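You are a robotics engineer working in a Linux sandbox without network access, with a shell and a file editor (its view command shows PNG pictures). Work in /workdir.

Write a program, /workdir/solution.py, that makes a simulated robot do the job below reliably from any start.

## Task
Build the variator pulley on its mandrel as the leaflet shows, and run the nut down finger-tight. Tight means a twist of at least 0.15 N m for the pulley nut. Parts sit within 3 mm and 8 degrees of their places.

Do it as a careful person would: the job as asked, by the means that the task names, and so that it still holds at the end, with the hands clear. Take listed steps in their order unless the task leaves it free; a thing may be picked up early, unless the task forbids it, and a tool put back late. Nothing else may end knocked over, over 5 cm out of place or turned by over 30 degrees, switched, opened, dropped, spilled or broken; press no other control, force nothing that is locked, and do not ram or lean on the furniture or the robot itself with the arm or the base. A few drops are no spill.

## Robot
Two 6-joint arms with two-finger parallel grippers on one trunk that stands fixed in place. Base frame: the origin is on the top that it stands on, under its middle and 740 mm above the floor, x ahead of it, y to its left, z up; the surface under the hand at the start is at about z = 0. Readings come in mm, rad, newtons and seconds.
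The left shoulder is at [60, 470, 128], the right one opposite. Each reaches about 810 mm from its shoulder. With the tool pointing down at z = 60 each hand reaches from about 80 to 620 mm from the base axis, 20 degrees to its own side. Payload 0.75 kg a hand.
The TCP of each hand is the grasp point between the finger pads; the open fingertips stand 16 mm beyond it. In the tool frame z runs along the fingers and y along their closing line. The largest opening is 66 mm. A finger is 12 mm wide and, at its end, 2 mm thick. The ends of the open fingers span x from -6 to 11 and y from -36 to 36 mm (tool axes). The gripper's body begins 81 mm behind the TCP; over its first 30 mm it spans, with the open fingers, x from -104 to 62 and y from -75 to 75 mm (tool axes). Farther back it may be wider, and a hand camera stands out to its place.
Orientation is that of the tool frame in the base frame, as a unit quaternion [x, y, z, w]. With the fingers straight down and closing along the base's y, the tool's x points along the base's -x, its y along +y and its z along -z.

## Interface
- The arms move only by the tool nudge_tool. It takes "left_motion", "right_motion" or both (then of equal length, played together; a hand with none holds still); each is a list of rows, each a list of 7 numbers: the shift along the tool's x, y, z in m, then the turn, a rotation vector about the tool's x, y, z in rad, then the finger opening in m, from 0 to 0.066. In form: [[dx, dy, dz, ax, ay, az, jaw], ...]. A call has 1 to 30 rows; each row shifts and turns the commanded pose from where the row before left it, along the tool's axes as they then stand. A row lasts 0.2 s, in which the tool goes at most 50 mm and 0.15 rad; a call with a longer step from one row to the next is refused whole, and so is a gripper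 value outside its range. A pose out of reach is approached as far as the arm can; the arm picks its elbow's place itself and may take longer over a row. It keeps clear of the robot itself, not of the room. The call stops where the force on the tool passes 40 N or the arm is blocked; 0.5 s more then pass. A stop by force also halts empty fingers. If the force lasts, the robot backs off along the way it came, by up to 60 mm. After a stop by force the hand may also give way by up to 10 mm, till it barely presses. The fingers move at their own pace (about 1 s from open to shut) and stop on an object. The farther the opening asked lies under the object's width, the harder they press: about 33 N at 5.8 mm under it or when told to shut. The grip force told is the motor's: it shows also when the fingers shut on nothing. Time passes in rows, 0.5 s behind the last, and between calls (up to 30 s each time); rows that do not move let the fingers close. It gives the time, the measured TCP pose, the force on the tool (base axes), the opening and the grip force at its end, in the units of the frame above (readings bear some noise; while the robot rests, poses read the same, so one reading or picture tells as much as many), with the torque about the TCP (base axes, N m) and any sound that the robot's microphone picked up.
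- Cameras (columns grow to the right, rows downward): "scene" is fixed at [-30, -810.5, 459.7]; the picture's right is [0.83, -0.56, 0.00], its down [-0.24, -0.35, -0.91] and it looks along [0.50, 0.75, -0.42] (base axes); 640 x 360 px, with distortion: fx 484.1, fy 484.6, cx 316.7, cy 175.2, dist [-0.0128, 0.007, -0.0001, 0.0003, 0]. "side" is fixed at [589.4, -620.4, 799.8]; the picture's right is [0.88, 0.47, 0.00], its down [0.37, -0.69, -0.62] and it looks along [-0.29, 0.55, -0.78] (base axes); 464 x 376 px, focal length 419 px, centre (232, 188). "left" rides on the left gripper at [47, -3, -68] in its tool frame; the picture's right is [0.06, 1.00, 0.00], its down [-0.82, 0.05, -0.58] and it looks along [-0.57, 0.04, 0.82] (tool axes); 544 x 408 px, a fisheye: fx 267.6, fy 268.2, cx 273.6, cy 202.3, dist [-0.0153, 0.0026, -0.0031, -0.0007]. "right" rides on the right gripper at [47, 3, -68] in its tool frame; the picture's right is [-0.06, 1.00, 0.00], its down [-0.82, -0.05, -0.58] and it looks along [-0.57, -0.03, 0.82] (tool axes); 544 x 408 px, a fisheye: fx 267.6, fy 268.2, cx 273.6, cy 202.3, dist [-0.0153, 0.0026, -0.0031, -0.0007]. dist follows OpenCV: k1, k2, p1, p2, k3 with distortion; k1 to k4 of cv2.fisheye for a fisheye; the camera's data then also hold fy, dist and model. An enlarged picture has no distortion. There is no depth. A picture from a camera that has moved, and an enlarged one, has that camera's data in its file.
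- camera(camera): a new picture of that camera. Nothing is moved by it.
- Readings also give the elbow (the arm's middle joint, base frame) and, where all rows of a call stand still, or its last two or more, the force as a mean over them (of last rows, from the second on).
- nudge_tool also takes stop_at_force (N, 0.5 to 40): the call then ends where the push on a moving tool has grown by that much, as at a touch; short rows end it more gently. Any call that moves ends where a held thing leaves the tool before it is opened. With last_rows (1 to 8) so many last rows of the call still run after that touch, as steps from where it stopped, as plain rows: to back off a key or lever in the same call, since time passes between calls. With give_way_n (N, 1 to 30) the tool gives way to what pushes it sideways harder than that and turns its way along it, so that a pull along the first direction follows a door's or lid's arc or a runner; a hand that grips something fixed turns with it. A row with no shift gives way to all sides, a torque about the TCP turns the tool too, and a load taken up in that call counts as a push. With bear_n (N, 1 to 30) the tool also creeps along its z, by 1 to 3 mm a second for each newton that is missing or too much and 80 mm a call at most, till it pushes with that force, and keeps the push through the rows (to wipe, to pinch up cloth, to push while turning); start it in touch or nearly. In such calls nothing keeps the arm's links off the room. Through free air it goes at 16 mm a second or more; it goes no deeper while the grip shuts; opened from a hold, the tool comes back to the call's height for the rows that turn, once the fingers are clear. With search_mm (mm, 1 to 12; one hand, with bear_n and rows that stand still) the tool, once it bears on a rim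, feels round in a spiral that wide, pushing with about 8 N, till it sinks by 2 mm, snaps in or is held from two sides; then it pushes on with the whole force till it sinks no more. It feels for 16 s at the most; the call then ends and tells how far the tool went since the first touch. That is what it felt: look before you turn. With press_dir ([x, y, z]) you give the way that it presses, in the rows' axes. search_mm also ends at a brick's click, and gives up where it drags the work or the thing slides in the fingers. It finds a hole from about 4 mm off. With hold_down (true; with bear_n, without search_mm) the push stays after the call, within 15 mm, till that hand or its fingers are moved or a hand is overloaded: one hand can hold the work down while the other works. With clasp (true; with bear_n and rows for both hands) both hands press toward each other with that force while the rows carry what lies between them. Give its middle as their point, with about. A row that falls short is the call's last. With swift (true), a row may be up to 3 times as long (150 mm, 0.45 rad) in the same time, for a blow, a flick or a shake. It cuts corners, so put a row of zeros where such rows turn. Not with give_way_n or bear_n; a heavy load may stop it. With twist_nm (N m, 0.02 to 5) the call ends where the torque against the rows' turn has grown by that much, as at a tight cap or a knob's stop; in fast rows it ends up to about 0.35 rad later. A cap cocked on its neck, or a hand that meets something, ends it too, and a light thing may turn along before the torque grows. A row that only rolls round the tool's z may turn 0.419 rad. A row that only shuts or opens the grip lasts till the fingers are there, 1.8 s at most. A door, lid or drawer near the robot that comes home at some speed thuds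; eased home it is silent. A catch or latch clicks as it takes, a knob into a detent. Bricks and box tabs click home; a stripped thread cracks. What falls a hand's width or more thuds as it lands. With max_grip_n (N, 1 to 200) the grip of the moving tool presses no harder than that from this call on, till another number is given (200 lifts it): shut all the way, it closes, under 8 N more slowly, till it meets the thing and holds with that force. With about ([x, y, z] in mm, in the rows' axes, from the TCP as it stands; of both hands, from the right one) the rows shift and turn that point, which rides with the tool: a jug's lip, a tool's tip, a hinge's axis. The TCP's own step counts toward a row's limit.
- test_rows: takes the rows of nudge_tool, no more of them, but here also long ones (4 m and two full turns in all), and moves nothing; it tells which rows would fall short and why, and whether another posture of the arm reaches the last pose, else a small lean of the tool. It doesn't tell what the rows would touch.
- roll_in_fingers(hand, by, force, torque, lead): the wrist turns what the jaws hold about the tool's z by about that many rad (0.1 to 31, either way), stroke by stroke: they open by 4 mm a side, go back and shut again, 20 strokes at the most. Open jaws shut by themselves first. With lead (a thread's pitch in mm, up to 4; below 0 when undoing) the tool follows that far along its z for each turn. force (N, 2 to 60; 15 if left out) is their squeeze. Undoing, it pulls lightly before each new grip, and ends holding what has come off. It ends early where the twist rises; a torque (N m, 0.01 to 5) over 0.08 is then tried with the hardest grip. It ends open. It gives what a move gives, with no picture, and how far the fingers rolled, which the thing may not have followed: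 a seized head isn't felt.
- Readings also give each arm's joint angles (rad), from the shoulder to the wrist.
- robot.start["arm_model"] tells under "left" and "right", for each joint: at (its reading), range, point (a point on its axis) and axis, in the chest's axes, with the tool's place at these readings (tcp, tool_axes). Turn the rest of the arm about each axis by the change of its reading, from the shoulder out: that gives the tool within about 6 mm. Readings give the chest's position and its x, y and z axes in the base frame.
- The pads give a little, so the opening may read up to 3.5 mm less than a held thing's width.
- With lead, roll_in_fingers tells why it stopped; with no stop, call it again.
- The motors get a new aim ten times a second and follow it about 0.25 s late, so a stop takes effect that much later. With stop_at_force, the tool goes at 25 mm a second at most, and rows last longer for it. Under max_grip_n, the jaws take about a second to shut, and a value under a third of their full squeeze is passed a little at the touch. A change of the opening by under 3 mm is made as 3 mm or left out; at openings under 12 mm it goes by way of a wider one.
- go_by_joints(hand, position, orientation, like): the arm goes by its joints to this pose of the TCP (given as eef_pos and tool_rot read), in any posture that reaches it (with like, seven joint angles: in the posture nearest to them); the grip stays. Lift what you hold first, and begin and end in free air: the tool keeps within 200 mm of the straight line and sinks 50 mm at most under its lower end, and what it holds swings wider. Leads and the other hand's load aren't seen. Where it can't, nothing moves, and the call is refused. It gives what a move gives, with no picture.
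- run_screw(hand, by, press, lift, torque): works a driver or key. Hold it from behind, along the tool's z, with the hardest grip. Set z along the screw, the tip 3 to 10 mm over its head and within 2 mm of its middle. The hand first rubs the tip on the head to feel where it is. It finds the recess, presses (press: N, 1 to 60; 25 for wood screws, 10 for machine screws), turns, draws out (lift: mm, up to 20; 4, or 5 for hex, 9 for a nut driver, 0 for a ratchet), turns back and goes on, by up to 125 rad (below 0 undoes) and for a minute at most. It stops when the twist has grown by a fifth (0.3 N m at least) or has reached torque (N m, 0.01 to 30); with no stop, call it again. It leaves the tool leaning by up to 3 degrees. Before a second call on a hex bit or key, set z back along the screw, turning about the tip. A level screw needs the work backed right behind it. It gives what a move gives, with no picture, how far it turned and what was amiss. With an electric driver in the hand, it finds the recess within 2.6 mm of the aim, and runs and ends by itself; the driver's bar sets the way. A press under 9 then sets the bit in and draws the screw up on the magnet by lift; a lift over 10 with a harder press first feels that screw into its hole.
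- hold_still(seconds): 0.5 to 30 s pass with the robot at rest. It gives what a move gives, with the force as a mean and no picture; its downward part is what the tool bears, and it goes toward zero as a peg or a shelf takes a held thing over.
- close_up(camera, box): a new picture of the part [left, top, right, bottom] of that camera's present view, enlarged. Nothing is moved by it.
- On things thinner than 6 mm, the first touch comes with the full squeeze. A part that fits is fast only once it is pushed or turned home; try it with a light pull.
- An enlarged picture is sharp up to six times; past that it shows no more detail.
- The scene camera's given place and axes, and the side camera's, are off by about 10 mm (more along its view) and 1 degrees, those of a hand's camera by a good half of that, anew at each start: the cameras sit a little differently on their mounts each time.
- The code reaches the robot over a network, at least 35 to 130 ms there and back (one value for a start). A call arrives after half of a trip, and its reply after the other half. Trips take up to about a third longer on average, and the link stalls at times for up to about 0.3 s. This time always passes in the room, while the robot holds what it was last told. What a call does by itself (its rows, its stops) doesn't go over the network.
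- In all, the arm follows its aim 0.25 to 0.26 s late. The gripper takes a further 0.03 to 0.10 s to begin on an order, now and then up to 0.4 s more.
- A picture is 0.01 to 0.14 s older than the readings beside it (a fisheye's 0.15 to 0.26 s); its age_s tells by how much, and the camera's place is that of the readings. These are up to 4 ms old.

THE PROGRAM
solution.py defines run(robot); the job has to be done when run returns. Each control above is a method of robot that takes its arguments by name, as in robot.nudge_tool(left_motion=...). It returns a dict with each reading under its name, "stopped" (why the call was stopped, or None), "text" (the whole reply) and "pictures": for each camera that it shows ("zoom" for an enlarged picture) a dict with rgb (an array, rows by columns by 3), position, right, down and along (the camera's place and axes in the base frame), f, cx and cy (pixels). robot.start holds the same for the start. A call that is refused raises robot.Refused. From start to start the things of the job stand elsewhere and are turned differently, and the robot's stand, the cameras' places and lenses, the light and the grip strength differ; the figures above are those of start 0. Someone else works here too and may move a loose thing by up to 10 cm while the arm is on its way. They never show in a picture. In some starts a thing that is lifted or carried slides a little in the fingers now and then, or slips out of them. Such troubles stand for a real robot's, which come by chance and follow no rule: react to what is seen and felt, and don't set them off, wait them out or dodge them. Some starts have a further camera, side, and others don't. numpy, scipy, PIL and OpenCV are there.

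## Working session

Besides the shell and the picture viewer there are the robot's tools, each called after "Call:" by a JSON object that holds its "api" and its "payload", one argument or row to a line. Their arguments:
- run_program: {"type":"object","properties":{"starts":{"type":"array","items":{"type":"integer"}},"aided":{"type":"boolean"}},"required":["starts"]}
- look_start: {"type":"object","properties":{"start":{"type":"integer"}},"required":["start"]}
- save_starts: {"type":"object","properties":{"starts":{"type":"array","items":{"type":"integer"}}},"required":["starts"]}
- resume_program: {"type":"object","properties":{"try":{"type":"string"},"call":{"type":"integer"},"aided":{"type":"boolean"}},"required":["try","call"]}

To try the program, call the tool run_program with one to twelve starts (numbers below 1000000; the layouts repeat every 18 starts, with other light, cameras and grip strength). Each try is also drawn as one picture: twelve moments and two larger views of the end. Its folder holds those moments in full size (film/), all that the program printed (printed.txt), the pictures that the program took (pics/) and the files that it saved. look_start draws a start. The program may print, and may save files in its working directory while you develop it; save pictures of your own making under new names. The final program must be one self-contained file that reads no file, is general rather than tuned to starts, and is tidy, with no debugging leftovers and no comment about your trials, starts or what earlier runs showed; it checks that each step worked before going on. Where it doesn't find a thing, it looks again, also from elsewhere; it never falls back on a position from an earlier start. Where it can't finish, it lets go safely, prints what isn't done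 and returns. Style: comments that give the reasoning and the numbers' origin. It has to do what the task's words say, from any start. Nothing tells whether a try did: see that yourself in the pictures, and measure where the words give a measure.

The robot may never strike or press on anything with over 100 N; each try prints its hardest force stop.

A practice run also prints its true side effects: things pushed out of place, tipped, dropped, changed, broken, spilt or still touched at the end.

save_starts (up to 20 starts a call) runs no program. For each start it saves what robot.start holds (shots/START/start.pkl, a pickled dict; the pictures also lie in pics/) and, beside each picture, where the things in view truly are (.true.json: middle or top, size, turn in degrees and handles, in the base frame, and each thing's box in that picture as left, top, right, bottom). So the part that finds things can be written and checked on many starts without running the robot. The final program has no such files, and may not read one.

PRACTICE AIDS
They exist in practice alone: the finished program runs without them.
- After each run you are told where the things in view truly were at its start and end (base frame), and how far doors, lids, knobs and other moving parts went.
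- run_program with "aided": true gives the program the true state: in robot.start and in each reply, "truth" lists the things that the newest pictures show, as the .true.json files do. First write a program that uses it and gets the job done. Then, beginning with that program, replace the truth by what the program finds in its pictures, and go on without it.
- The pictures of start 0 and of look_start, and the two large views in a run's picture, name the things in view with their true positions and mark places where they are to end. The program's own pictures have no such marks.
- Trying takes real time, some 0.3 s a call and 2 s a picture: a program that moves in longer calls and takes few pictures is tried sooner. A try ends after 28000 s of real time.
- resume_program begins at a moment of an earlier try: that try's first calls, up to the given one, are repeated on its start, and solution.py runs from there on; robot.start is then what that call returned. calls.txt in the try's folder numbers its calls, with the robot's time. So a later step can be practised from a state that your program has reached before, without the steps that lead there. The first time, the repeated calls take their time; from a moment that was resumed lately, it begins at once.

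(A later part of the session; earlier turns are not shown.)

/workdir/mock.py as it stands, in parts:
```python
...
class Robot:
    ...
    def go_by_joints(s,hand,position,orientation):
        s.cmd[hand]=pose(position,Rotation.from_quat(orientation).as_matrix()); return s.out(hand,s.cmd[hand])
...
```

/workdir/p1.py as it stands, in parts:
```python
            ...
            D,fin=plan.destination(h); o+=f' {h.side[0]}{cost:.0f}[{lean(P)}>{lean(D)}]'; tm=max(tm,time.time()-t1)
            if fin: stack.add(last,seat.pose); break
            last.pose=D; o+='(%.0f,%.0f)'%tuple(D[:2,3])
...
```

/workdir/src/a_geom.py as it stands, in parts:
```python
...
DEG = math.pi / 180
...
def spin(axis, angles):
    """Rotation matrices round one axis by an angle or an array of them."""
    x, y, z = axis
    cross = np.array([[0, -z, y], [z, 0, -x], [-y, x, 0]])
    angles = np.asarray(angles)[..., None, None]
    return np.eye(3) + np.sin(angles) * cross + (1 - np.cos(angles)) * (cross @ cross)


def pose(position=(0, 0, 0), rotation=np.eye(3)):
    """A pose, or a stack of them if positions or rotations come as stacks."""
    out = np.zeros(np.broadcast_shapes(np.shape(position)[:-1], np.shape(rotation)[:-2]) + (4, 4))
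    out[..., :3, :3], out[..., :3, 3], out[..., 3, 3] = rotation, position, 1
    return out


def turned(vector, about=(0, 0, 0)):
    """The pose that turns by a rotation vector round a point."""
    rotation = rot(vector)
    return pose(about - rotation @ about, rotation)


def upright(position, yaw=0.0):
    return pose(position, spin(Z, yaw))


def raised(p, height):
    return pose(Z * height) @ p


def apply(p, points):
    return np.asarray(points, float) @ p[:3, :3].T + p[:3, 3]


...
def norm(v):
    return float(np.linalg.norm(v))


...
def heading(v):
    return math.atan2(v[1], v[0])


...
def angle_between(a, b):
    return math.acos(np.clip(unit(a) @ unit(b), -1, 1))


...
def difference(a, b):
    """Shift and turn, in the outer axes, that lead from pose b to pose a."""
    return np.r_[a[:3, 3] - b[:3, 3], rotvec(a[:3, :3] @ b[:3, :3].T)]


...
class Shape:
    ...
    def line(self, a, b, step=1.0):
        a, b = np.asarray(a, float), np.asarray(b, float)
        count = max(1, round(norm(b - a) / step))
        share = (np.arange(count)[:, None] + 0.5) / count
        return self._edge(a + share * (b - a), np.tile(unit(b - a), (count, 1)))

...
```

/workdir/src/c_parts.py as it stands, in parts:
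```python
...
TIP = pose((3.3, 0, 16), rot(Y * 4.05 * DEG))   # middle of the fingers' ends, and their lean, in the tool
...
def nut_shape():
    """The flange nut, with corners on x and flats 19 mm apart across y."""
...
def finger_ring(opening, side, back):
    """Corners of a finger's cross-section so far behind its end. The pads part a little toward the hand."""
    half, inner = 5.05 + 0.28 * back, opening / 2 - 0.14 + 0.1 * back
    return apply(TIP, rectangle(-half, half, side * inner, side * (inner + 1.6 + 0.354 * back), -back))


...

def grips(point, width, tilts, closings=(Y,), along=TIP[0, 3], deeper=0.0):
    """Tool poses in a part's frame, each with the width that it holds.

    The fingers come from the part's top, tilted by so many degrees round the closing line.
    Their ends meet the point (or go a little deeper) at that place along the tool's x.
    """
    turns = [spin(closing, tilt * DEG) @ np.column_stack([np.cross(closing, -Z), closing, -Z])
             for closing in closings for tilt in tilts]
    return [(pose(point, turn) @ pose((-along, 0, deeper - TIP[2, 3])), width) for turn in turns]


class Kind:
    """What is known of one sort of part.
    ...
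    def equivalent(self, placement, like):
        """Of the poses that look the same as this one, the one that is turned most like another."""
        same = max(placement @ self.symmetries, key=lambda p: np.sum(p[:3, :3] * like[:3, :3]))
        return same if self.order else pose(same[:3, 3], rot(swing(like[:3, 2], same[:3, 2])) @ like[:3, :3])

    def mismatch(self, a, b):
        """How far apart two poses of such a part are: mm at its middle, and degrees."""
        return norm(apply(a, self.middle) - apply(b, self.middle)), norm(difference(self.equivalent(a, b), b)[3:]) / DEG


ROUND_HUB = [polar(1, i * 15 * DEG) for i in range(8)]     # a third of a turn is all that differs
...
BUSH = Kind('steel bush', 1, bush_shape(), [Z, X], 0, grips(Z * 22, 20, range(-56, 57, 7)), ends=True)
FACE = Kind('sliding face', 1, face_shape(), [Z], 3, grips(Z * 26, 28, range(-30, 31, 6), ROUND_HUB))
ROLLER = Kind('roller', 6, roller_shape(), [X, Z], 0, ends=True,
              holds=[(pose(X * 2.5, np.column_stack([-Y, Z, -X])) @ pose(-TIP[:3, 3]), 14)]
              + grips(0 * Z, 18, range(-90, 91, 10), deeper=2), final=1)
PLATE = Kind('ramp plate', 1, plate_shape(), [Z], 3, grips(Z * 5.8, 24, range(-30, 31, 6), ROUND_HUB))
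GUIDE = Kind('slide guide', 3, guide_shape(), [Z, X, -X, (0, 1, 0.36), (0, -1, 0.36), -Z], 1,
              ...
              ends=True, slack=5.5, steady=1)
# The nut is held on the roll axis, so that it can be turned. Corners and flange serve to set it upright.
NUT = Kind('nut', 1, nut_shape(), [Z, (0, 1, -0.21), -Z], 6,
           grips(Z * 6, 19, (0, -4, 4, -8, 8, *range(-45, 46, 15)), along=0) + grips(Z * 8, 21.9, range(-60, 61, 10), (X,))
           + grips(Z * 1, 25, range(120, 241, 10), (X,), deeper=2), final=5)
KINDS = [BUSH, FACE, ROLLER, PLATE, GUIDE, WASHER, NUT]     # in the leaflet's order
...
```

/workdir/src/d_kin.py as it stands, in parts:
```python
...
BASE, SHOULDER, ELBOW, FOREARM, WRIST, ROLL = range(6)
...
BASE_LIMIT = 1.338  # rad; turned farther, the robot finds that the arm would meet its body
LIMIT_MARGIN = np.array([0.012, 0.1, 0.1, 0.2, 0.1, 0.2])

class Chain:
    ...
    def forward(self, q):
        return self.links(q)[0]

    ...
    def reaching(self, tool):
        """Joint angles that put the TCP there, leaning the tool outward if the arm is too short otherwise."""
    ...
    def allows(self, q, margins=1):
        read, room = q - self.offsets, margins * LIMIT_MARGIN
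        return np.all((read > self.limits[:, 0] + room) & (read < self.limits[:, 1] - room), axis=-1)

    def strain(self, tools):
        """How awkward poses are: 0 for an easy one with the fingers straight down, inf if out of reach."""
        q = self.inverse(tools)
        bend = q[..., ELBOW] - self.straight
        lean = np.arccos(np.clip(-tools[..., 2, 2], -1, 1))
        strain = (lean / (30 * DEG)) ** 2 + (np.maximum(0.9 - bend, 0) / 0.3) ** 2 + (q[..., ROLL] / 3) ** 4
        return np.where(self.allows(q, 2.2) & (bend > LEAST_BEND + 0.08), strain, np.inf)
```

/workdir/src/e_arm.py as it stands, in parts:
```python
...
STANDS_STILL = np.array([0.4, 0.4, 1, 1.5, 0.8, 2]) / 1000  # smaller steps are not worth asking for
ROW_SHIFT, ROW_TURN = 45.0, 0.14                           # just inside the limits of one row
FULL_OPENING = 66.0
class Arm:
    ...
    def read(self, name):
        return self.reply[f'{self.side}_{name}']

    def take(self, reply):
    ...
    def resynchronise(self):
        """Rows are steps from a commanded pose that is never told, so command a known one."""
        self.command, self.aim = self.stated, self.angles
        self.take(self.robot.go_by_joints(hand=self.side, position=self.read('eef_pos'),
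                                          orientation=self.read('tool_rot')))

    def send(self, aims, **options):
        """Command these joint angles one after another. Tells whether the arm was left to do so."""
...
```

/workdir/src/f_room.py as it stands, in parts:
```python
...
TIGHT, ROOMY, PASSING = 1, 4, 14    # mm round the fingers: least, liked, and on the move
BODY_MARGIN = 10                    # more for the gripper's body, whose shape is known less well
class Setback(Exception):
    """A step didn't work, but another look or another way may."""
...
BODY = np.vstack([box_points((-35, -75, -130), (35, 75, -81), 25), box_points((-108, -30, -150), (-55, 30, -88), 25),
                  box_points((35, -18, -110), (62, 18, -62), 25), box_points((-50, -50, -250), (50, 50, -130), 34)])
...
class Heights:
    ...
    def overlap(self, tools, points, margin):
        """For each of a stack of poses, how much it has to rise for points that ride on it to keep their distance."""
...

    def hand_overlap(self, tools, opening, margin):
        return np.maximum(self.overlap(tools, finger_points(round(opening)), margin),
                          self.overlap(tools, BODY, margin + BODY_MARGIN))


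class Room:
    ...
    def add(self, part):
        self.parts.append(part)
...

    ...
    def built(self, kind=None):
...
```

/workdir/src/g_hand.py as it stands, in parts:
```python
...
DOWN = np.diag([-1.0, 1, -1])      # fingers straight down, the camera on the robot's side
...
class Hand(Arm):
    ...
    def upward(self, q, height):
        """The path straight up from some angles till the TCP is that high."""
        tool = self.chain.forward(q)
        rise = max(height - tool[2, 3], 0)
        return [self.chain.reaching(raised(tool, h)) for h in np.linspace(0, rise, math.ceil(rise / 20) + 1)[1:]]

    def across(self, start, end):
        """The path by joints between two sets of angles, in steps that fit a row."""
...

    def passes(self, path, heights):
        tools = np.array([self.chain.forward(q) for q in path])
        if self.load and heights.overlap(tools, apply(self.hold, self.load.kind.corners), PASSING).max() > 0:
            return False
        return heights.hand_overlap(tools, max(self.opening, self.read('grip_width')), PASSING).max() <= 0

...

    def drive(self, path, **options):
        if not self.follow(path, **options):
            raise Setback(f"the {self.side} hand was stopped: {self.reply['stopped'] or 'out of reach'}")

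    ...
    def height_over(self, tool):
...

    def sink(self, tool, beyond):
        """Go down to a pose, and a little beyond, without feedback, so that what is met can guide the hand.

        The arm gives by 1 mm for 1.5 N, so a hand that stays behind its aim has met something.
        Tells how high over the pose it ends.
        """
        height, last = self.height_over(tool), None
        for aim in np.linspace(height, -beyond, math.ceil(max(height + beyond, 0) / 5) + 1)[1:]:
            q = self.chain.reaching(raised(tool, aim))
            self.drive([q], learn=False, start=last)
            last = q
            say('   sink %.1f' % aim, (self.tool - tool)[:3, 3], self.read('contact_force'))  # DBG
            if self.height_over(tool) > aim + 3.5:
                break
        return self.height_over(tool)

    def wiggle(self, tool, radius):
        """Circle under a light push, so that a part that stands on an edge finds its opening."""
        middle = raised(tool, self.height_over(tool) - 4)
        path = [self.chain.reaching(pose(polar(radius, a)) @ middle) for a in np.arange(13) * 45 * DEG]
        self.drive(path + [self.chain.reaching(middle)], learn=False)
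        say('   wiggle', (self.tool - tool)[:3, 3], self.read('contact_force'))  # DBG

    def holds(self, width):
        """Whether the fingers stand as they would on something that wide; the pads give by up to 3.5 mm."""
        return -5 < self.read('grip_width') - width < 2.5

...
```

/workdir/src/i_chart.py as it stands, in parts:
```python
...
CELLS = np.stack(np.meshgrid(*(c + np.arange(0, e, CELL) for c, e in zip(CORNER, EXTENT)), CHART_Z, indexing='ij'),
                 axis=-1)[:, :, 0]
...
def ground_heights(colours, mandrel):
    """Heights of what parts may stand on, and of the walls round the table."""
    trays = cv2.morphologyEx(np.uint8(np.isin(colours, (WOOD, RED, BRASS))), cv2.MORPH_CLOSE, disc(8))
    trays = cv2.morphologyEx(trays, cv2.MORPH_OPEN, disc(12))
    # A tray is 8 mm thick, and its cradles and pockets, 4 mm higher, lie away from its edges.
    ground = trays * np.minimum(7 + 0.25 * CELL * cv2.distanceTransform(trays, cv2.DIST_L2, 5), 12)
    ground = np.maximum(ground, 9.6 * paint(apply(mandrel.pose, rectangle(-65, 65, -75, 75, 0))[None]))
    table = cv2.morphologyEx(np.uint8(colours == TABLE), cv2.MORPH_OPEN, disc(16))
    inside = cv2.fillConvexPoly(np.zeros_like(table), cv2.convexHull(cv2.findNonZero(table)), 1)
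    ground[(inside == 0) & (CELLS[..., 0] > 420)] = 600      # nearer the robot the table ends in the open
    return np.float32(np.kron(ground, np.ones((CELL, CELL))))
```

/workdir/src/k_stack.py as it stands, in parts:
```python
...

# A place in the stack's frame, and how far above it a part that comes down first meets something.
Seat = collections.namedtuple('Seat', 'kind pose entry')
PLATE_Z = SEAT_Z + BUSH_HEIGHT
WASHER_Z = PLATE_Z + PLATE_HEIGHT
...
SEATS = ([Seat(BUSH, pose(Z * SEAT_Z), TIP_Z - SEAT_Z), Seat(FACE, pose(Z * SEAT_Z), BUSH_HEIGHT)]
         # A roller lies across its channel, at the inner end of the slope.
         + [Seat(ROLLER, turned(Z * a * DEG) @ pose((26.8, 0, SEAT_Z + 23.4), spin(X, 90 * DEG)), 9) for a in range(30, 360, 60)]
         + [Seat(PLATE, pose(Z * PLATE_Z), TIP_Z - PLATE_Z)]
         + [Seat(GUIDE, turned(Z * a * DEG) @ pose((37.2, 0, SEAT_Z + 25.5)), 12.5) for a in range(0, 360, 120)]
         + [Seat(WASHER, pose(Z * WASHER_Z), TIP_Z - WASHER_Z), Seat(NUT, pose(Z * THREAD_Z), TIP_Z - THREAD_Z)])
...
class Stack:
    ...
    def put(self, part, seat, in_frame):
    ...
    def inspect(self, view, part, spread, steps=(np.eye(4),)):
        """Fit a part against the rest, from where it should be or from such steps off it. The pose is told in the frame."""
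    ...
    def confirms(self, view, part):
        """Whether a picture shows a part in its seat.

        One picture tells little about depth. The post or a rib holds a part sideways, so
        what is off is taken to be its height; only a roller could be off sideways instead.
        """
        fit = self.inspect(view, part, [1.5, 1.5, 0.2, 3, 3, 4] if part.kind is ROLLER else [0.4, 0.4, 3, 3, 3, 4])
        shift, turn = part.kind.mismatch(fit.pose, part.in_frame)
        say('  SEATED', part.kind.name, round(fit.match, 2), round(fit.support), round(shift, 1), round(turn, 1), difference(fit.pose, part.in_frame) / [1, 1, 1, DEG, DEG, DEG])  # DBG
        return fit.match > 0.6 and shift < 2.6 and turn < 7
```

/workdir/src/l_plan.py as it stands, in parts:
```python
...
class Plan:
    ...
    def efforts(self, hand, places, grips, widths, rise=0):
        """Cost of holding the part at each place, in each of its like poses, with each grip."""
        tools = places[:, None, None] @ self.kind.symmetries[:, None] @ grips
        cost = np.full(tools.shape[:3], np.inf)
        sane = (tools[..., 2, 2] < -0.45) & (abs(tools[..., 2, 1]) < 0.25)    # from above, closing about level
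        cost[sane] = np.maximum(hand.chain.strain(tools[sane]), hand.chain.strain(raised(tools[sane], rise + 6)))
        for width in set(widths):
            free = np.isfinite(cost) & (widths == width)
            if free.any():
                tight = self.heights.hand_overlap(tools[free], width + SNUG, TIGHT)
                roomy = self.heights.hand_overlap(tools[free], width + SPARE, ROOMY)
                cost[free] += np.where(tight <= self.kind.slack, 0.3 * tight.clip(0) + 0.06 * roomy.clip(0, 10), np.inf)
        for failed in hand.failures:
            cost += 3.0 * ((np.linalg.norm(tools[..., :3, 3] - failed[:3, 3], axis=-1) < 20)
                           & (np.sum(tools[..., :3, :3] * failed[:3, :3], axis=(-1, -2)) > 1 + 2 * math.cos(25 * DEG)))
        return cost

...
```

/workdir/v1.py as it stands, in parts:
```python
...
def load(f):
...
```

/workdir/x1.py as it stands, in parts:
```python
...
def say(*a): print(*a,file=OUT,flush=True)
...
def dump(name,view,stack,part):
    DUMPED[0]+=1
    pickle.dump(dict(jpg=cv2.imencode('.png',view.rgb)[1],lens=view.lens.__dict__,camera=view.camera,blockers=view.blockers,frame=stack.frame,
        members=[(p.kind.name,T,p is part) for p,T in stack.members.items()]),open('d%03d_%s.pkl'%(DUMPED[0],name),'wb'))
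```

```bash
cd /workdir && cat runs/020_start4/printed.txt | cut -c1-200; grep -v "creep\|sink\|\[k" runs/018_start2/out.txt | tail -42 | cut -c1-220; ls start0/pics; ls v | tail -30
```

```text
open q6 -149.4 [240.2, -64.6, 110.2] w 30.0 Tz 0.01  [('plate', -121.0), ('asher', -48.0), ('y nut', -85.0)]
shut q6 -149.4 [241.5, -64.7, 110.1] w 18.1 Tz -0.02  
+4 q6 -146.6 [241.5, -64.6, 110.1] w 18.1 Tz 0.17  
+8 q6 -142.2 [241.4, -64.5, 110.1] w 18.1 Tz 0.13  [('plate', -122.0), ('asher', -49.0), ('y nut', -93.0)]
+12 q6 -138.7 [241.4, -64.5, 110.1] w 18.1 Tz 0.14  
+16 q6 -134.8 [241.3, -64.4, 110.1] w 18.1 Tz 0.23  [('plate', -122.0), ('asher', -51.0), ('y nut', -100.0)]
+20 q6 -131.0 [241.3, -64.3, 110.1] w 18.1 Tz 0.26  
+24 q6 -127.3 [241.2, -64.3, 110.1] w 18.1 Tz 0.29  [('plate', -123.0), ('asher', -52.0), ('y nut', -106.0)]
+28 q6 -123.4 [241.0, -64.2, 110.1] w 18.3 Tz 0.35  
+32 q6 -120.2 [241.2, -64.4, 110.0] w 18.3 Tz 0.48  [('plate', -125.0), ('asher', -54.0), ('y nut', -112.0)]
+36 q6 -116.0 [241.3, -64.3, 110.0] w 18.7 Tz 0.41  
+40 q6 -112.0 [241.7, -64.2, 110.0] w 18.9 Tz 0.38  [('plate', -126.0), ('asher', -56.0), ('y nut', -115.0)]
+44 q6 -107.6 [242.1, -63.9, 110.2] w 19.5 Tz 0.33  
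+48 q6 -103.4 [243.0, -64.2, 110.4] w 19.7 Tz 0.36  [('plate', -127.0), ('asher', -57.0), ('y nut', -117.0)]
+52 q6 -99.3 [243.5, -64.4, 110.4] w 20.2 Tz 0.29  
+56 q6 -94.9 [243.9, -64.6, 110.1] w 20.4 Tz 0.26  [('plate', -127.0), ('asher', -58.0), ('y nut', -118.0)]
  stack 0.65 60 [-0.    0.34  0.31] [-0.63  0.22 -0.17]
  NUT 0.8 1.93 [ 0.35 -0.37  1.79] [0.86 1.06 0.21]
  at [-0.16  0.21  1.19] 962.9
  stroke 240 None [-1.05 -0.53 -0.38] 18.0 29.0 [0.7, -1.0, 6.7] [-0.2, 0.06, 0.05]
  stack 0.67 65 [-0.02 -0.13 -0.18] [-0.58  0.18  0.12]
  NUT 0.81 0.96 [ 0.25 -0.35  0.99] [0.81 1.03 0.41]
  at [-0.17  0.34 -2.22] 1006.9
  stroke 240 None [-1.17 -0.56 -2.94] 18.0 28.6 [-2.1, 1.3, -0.7] [-0.17, -0.09, 0.11]
  stack 0.67 62 [ 0.15  0.01 -0.16] [-0.39  0.2   0.09]
  NUT 0.8 0.16 [ 0.13 -0.31  0.29] [0.89 1.12 0.07]
  at [-0.12  0.32 -1.37] 1049.0
  stroke 66 stopped in row 30 (left hand): the held thing left the tool; the commanded pose is now the measured one [-15.29  -3.48  -1.08] 0.0 22.5 [-1.3, 1.8, 2.4] [-0.19, -0.11, 0.0]
  stack 0.67 59 [-0.63  0.35 -0.69] [-0.2   0.05 -0.91]
  NUT 0.78 0.06 [ 0.03 -0.27 -0.53] [ -0.44  -0.1  -23.58]
  at [ 0.37  0.91 -0.08] 1067.4
  stroke 113 stopped in row 21 (left hand): the held thing left the tool; the commanded pose is now the measured one [-8.39 11.3   1.44] 0.0 23.2 [-1.1, 2.4, 3.8] [-0.24, -0.11, 0.01]
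  stack 0.64 55 [ 0.53  0.13 -0.96] [-0.3   0.61 -2.24]
  NUT 0.77 -0.53 [-0.06 -0.25  0.01] [-0.47  0.51 -8.26]
  at [-0.61  1.22 -2.96] 1094.4
  stroke 111 stopped in row 21 (left hand): the held thing left the tool; the commanded pose is now the measured one [-10.26  12.88  -3.53] 0.0 22.8 [0.8, -0.1, 0.4] [-0.23, -0.13, -0.01]
  stack 0.64 53 [ 0.13 -0.01 -0.09] [-0.29  0.68 -0.  ]
  NUT 0.75 0.0 [ 0.16 -0.35 -0.11] [ -0.24   0.72 -10.33]
  at [-0.48  0.19  1.05] 1119.2
  stroke 133 stopped in row 30 (left hand): the force on the tool passed its limit at 40 N (the readings are from after the stop); the commanded pose is now the measured one [-6.63 12.38  1.02] 0.0 25.0 [0.4, -1.0, 5.2] 
  stack 0.65 54 [-0.11  0.02 -0.1 ] [-0.18  0.83 -1.91]
  NUT 0.79 -0.11 [ 0.11 -0.36  0.05] [ 0.49  1.1  12.24]
  at [ 0.34  0.97 -3.  ] 1149.7
  stroke 115 stopped in row 22 (left hand): the held thing left the tool; the commanded pose is now the measured one [-8.85 13.71 -1.45] 0.0 22.7 [-1.6, 0.5, 0.6] [-0.27, -0.14, 0.02]
  stack 0.63 53 [0.23 0.05 0.4 ] [-0.25  0.75  0.37]
  NUT 0.75 0.0 [-0.03 -0.35 -0.06] [-0.55  0.89 -7.27]
  at [1.48 1.48 0.69] 1174.8
  stroke 166 stopped in row 14 (left hand): the held thing left the tool; the commanded pose is now the measured one [ 7.56 12.21 -0.13] 0.0 22.9 [1.5, -1.3, 2.6] [-0.18, -0.13, -0.01]
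  stack 0.64 51 [ 0.11 -0.6  -0.43] [ 0.08  0.75 -1.42]
  NUT 0.8 -0.06 [ 0.16 -0.47 -0.01] [  0.2    1.36 -16.43]
  at [-1.33  0.97 -0.32] 1208.4
  stroke 152 stopped in row 9 (left hand): the torque grew by the amount asked; the commanded pose is now the measured one [ 0.5  11.54  0.19] 10.9 28.8 [1.7, -1.6, 0.8] [-0.05, -0.06, 0.03]
  stack 0.62 48 [-0.01  0.08  0.04] [ 0.09  0.76 -2.39]
  NUT 0.77 -0.01 [-0.2  -0.38  0.23] [  0.07   1.42 -17.68]
  stack 0.64 59 [ 0.54 -0.7   3.52] [-0.2   0.61 -0.35]
  NUT 0.79 0.23 [-0.08 -0.46  0.12] [0.74 0.89 0.69]
  stack 0.68 75 [-0.43 -0.27 -0.42] [-0.16  1.04  0.29]
  NUT 0.8 0.12 [ 0.09 -0.4  -0.08] [ 0.64  0.58 -0.34]
000_left.json
000_left.png
000_right.json
000_right.png
000_scene.json
000_scene.png
000_side.json
000_side.png
a.png
b.png
c.png
d.png
id19.png
id31.png
p1.txt
p2.txt
t.png
```

```bash
cd /workdir && cp -r src old/src_020 && python - <<'EOF'
import re
def sub(f,a,b,n=1):
    s=open(f).read(); assert s.count(a)>=1,(f,a); open(f,'w').write(s.replace(a,b,n))

# ---- parts
f='src/c_parts.py'
sub(f,'''def grips(point, width, tilts, closings=(Y,), along=TIP[0, 3], deeper=0.0):
    """Tool poses in a part's frame, each with the width that it holds.

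    The fingers come from the part's top, tilted by so many degrees round the closing line.
    Their ends meet the point (or go a little deeper) at that place along the tool's x.
    """
    turns = [spin(closing, tilt * DEG) @ np.column_stack([np.cross(closing, -Z), closing, -Z])
             for closing in closings for tilt in tilts]
    return [(pose(point, turn) @ pose((-along, 0, deeper - TIP[2, 3])), width) for turn in turns]
''','''def grips(point, width, tilts, closings=(Y,), deeper=0.0, floor=-np.inf):
    """Tool poses in a part's frame, each with the width that it holds.

    The fingers come from the part's top, tilted by so many degrees round the closing line.
    Their ends meet the point, or go a little deeper, but keep their corners above the floor.
    """
    turns = [spin(closing, tilt * DEG) @ np.column_stack([np.cross(closing, -Z), closing, -Z])
             for closing in closings for tilt in tilts]
    tools = [pose(point, turn) @ pose(Z * deeper - TIP[:3, 3]) for turn in turns]
    return [(raised(tool, max(floor - apply(tool, finger_ring(width, 1, 0))[:, 2].min(), 0)), width) for tool in tools]
''')
sub(f,"grips(Z * 26, 28, range(-30, 31, 6), ROUND_HUB))","grips(Z * 26, 28, range(-24, 25, 6), ROUND_HUB, floor=25.7))")
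sub(f,"grips(Z * 5.8, 24, range(-30, 31, 6), ROUND_HUB))","grips(Z * 5.8, 24, range(-30, 31, 6), ROUND_HUB, floor=4))")
sub(f,'''# The nut is held on the roll axis, so that it can be turned. Corners and flange serve to set it upright.
NUT = Kind('nut', 1, nut_shape(), [Z, (0, 1, -0.21), -Z], 6,
           grips(Z * 6, 19, (0, -4, 4, -8, 8, *range(-45, 46, 15)), along=0) + grips(Z * 8, 21.9, range(-60, 61, 10), (X,))
           + grips(Z * 1, 25, range(120, 241, 10), (X,), deeper=2), final=5)''',
'''# The nut goes on by its flats. Corners and flange serve to set it upright.
NUT = Kind('nut', 1, nut_shape(), [Z, (0, 1, -0.21), -Z], 6,
           grips(Z * 5, 19, (0, -8, 8, -16, 16, -30, 30, -45, 45), floor=3.6) + grips(Z * 8, 21.9, range(-60, 61, 10), (X,))
           + grips(Z * 1, 25, range(120, 241, 10), (X,), deeper=2), final=5)''')

# ---- kinematics
f='src/d_kin.py'
sub(f,'''LIMIT_MARGIN =''','''ELBOW_ROOM = 125    # mm outward of the shoulder; with the arm's own width, that is where a side wall may stand
LIMIT_MARGIN =''')
sub(f,'''        return np.all((read > self.limits[:, 0] + room) & (read < self.limits[:, 1] - room), axis=-1)
''','''        outward = np.sign(self.shoulder[1]) * self.upper[2] * np.sin(q[..., SHOULDER]) * np.sin(q[..., BASE])
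        return (np.all((read > self.limits[:, 0] + room) & (read < self.limits[:, 1] - room), axis=-1)
                & (outward < ELBOW_ROOM - 10 * margins))
''')

# ---- arm
f='src/e_arm.py'
sub(f,'''ROW_SHIFT, ROW_TURN = 45.0, 0.14                           # just inside the limits of one row''','''ROW_SHIFT, ROW_TURN = 45.0, 0.147                          # just inside the limits of one row''')
sub(f,'''        self.command, self.aim = self.stated, self.angles
        self.take(self.robot.go_by_joints(hand=self.side, position=self.read('eef_pos'),
                                          orientation=self.read('tool_rot')))
''','''        self.command, self.aim = self.stated, self.angles
        with contextlib.suppress(self.robot.Refused):
            self.take(self.robot.go_by_joints(hand=self.side, position=self.read('eef_pos'),
                                              orientation=self.read('tool_rot'), like=self.read('joint angles')))
''')

# ---- room
f='src/f_room.py'
sub(f,"self.overlap(tools, BODY, margin + BODY_MARGIN))","self.overlap(tools, BODY, max(margin, ROOMY) + BODY_MARGIN))")
f='src/i_chart.py'
sub(f,"ground[(inside == 0) & (CELLS[..., 0] > 420)] = 600      # nearer the robot the table ends in the open",
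      "# Next to the robot the table ends in the open.\n    ground[(inside == 0) & (CELLS[..., 0] > 420) | (abs(CELLS[..., 1]) > 620)] = 600")

# ---- hand
f='src/g_hand.py'
sub(f,'''        """The path straight up from some angles till the TCP is that high."""
        tool = self.chain.forward(q)
        rise = max(height - tool[2, 3], 0)
        return [self.chain.reaching(raised(tool, h)) for h in np.linspace(0, rise, math.ceil(rise / 20) + 1)[1:]]
''','''        """The path straight up from some angles till the TCP is that high, or as far as the joints allow."""
        tool = self.chain.forward(q)
        rise = max(height - tool[2, 3], 0)
        path = (self.chain.reaching(raised(tool, h)) for h in np.linspace(0, rise, math.ceil(rise / 20) + 1)[1:])
        return [q, *itertools.takewhile(self.chain.allows, path)]
''')
s=open(f).read()
a=s.index("    def passes("); b=s.index("    def drive(")
s=s[:a]+'''    def passes(self, path, heights, margin):
        """Whether hand and load keep that far aside of everything, or well above it."""
        tools = raised(np.array([self.chain.forward(q) for q in path]), margin - PASSING)
        if self.load and heights.overlap(tools, apply(self.hold, self.load.kind.corners), margin).max() > 0:
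            return False
        return heights.hand_overlap(tools, max(self.opening, self.read('grip_width')), margin).max() <= 0

    def way(self, start, goal, heights):
        """Three legs from some angles to others: up, across as low as is clear, and down. None if there are none."""
        for margin, height in itertools.product((PASSING, ROOMY), range(0, 340, 15)):
            up, down = self.upward(start, height), self.upward(goal, height)[::-1]
            middle = self.across(up[-1], down[0])
            if self.chain.allows(np.array(middle[1:]), 0.3).all() and self.passes(middle, heights, margin):
                return [up[1:], middle[1:], down[1:]]
        return None

    @property
    def parking(self):
        """In front of the arm's own shoulder, out of the other hand's way."""
        return pose(self.chain.shoulder * (1, 1, 0) + (240, 0, 270), DOWN)

    def park(self):
        self.route(self.parking)
        self.parked = True

    def travel(self, tool):
        if not self.other.parked:
            self.other.park()
        self.parked = False
        self.route(tool)

    def route(self, tool):
        goal, heights = self.chain.reaching(tool), self.room.heights(self.load)
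        legs = self.way(self.q, goal, heights)
        if not legs:
            by = self.chain.reaching(pose((-X + Y * -np.sign(self.chain.shoulder[1])) * 20) @ self.parking)
            there, onward = self.way(self.q, by, heights), self.way(by, goal, heights)
            if not (there and onward):
                raise Setback('there is no clear way')
            legs = there + onward
        for leg in filter(None, legs):
            last = leg is legs[-1] or (leg is legs[-2] and not legs[-1])
            self.drive(leg, rest=2 * last, learn=last)
            if norm(self.tool[:3, 3] - self.chain.forward(leg[-1])[:3, 3]) > 15:
                raise Setback(f'the {self.side} hand fell short')

'''+s[b:]
a=s.index("    def sink("); b=s.index("    def wiggle(")
s=s[:a]+'''    def sink(self, tool, beyond):
        """Go down to a pose, and a little beyond, without feedback, so that what is met can guide the hand.

        The arm gives by 1 mm for 1.5 N, and its friction reads as up to 5 N. So a step that falls
        short under a greater force than that has met something. Tells how high over the pose it ends.
        """
        aim = height = self.height_over(tool)
        last = None
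        while height > 1 - beyond and height - aim < 12:
            step = np.clip(aim + beyond, 1.5, 5)
            aim -= step
            q = self.chain.reaching(raised(tool, aim))
            self.drive([q], learn=False, start=last)
            last, before, height = q, height, self.height_over(tool)
            say('   sink %.1f' % aim, (self.tool - tool)[:3, 3], self.read('contact_force'))  # DBG
            if before - height < 0.6 * step and self.read('contact_force')[2] > (8 if aim > 0.1 - beyond else 6):
                break
        return height

'''+s[b:]
s=s.replace("return -5 < self.read('grip_width') - width < 2.5","return -5 < self.read('grip_width') - width < 1.5")
s=s.replace("""            by = self.chain.reaching(pose((-X + Y * -np.sign(self.chain.shoulder[1])) * 20) @ self.parking)
""","""            by = self.chain.reaching(self.parking)
""")
s=s.replace("""        for leg in filter(None, legs):
            last = leg is legs[-1] or (leg is legs[-2] and not legs[-1])
            self.drive(leg, rest=2 * last, learn=last)
""","""        legs = [leg for leg in legs if leg]
        for leg in legs:
            self.drive(leg, rest=2 * (leg is legs[-1]), learn=leg is legs[-1])
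""")
open(f,'w').write(s)

# ---- stack
f='src/k_stack.py'
sub(f,'''# A place in the stack's frame, and how far above it a part that comes down first meets something.
Seat = collections.namedtuple('Seat', 'kind pose entry')
''','''class Seat:
    """A place in the stack's frame, and how far above it a part that comes down first meets something."""

    def __init__(self, kind, placement, entry):
        self.kind, self.pose, self.entry = kind, placement, entry


''')
s=open(f).read()
a=s.index("        fit = self.inspect(view, part, [1.5, 1.5, 0.2")
s=s[:a]+'''        kind, seat = part.kind, part.seat.pose
        fit = self.inspect(view, part, [1.5, 1.5, 0.2, 1.5, 1.5, 2] if kind is ROLLER else [0.4, 0.4, 3, 3, 3, 4])
        there = kind.equivalent(fit.pose, seat)
        shift, tilt = kind.mismatch(there, seat)[0], angle_between(there[:3, 2], seat[:3, 2])
        # The plate's notches have to stand over the ribs as closely as the guides' tapered ends ask.
        yaw = abs(heading(there[:, 0])) if kind is PLATE else 0
        say('  SEATED', kind.name, round(fit.match, 2), round(fit.support), round(shift, 1), round(tilt / DEG, 1), difference(there, seat) / [1, 1, 1, DEG, DEG, DEG])  # DBG
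        good = fit.match > 0.6 and (fit.support > 35 or kind is ROLLER) and shift < 3.2 and tilt < 7 * DEG and yaw < 2.2 * DEG
        if good and kind in (PLATE, NUT):
            self.put(part, part.seat, upright(seat[:3, 3], heading(there[:, 0])))
        return good
'''
open(f,'w').write(s)

# ---- planner
f='src/l_plan.py'
sub(f,"cost[sane] = np.maximum(hand.chain.strain(tools[sane]), hand.chain.strain(raised(tools[sane], rise + 6)))",
"""cost[sane] = np.maximum(hand.chain.strain(tools[sane]), hand.chain.strain(raised(tools[sane], rise + 6)))""")
sub('x1.py',"members=[(p.kind.name,T,p is part) for p,T in stack.members.items()]","members=[(p.kind.name,p.in_frame,p is part) for p in sorted(stack.room.built(),key=lambda p:SEATS.index(p.seat))]")
sub('p1.py',"stack.add(last,seat.pose)","stack.put(last,seat,seat.pose)")
EOF
grep -n "raised" src/a_geom.py
```

```text
60:def raised(p, height):
```

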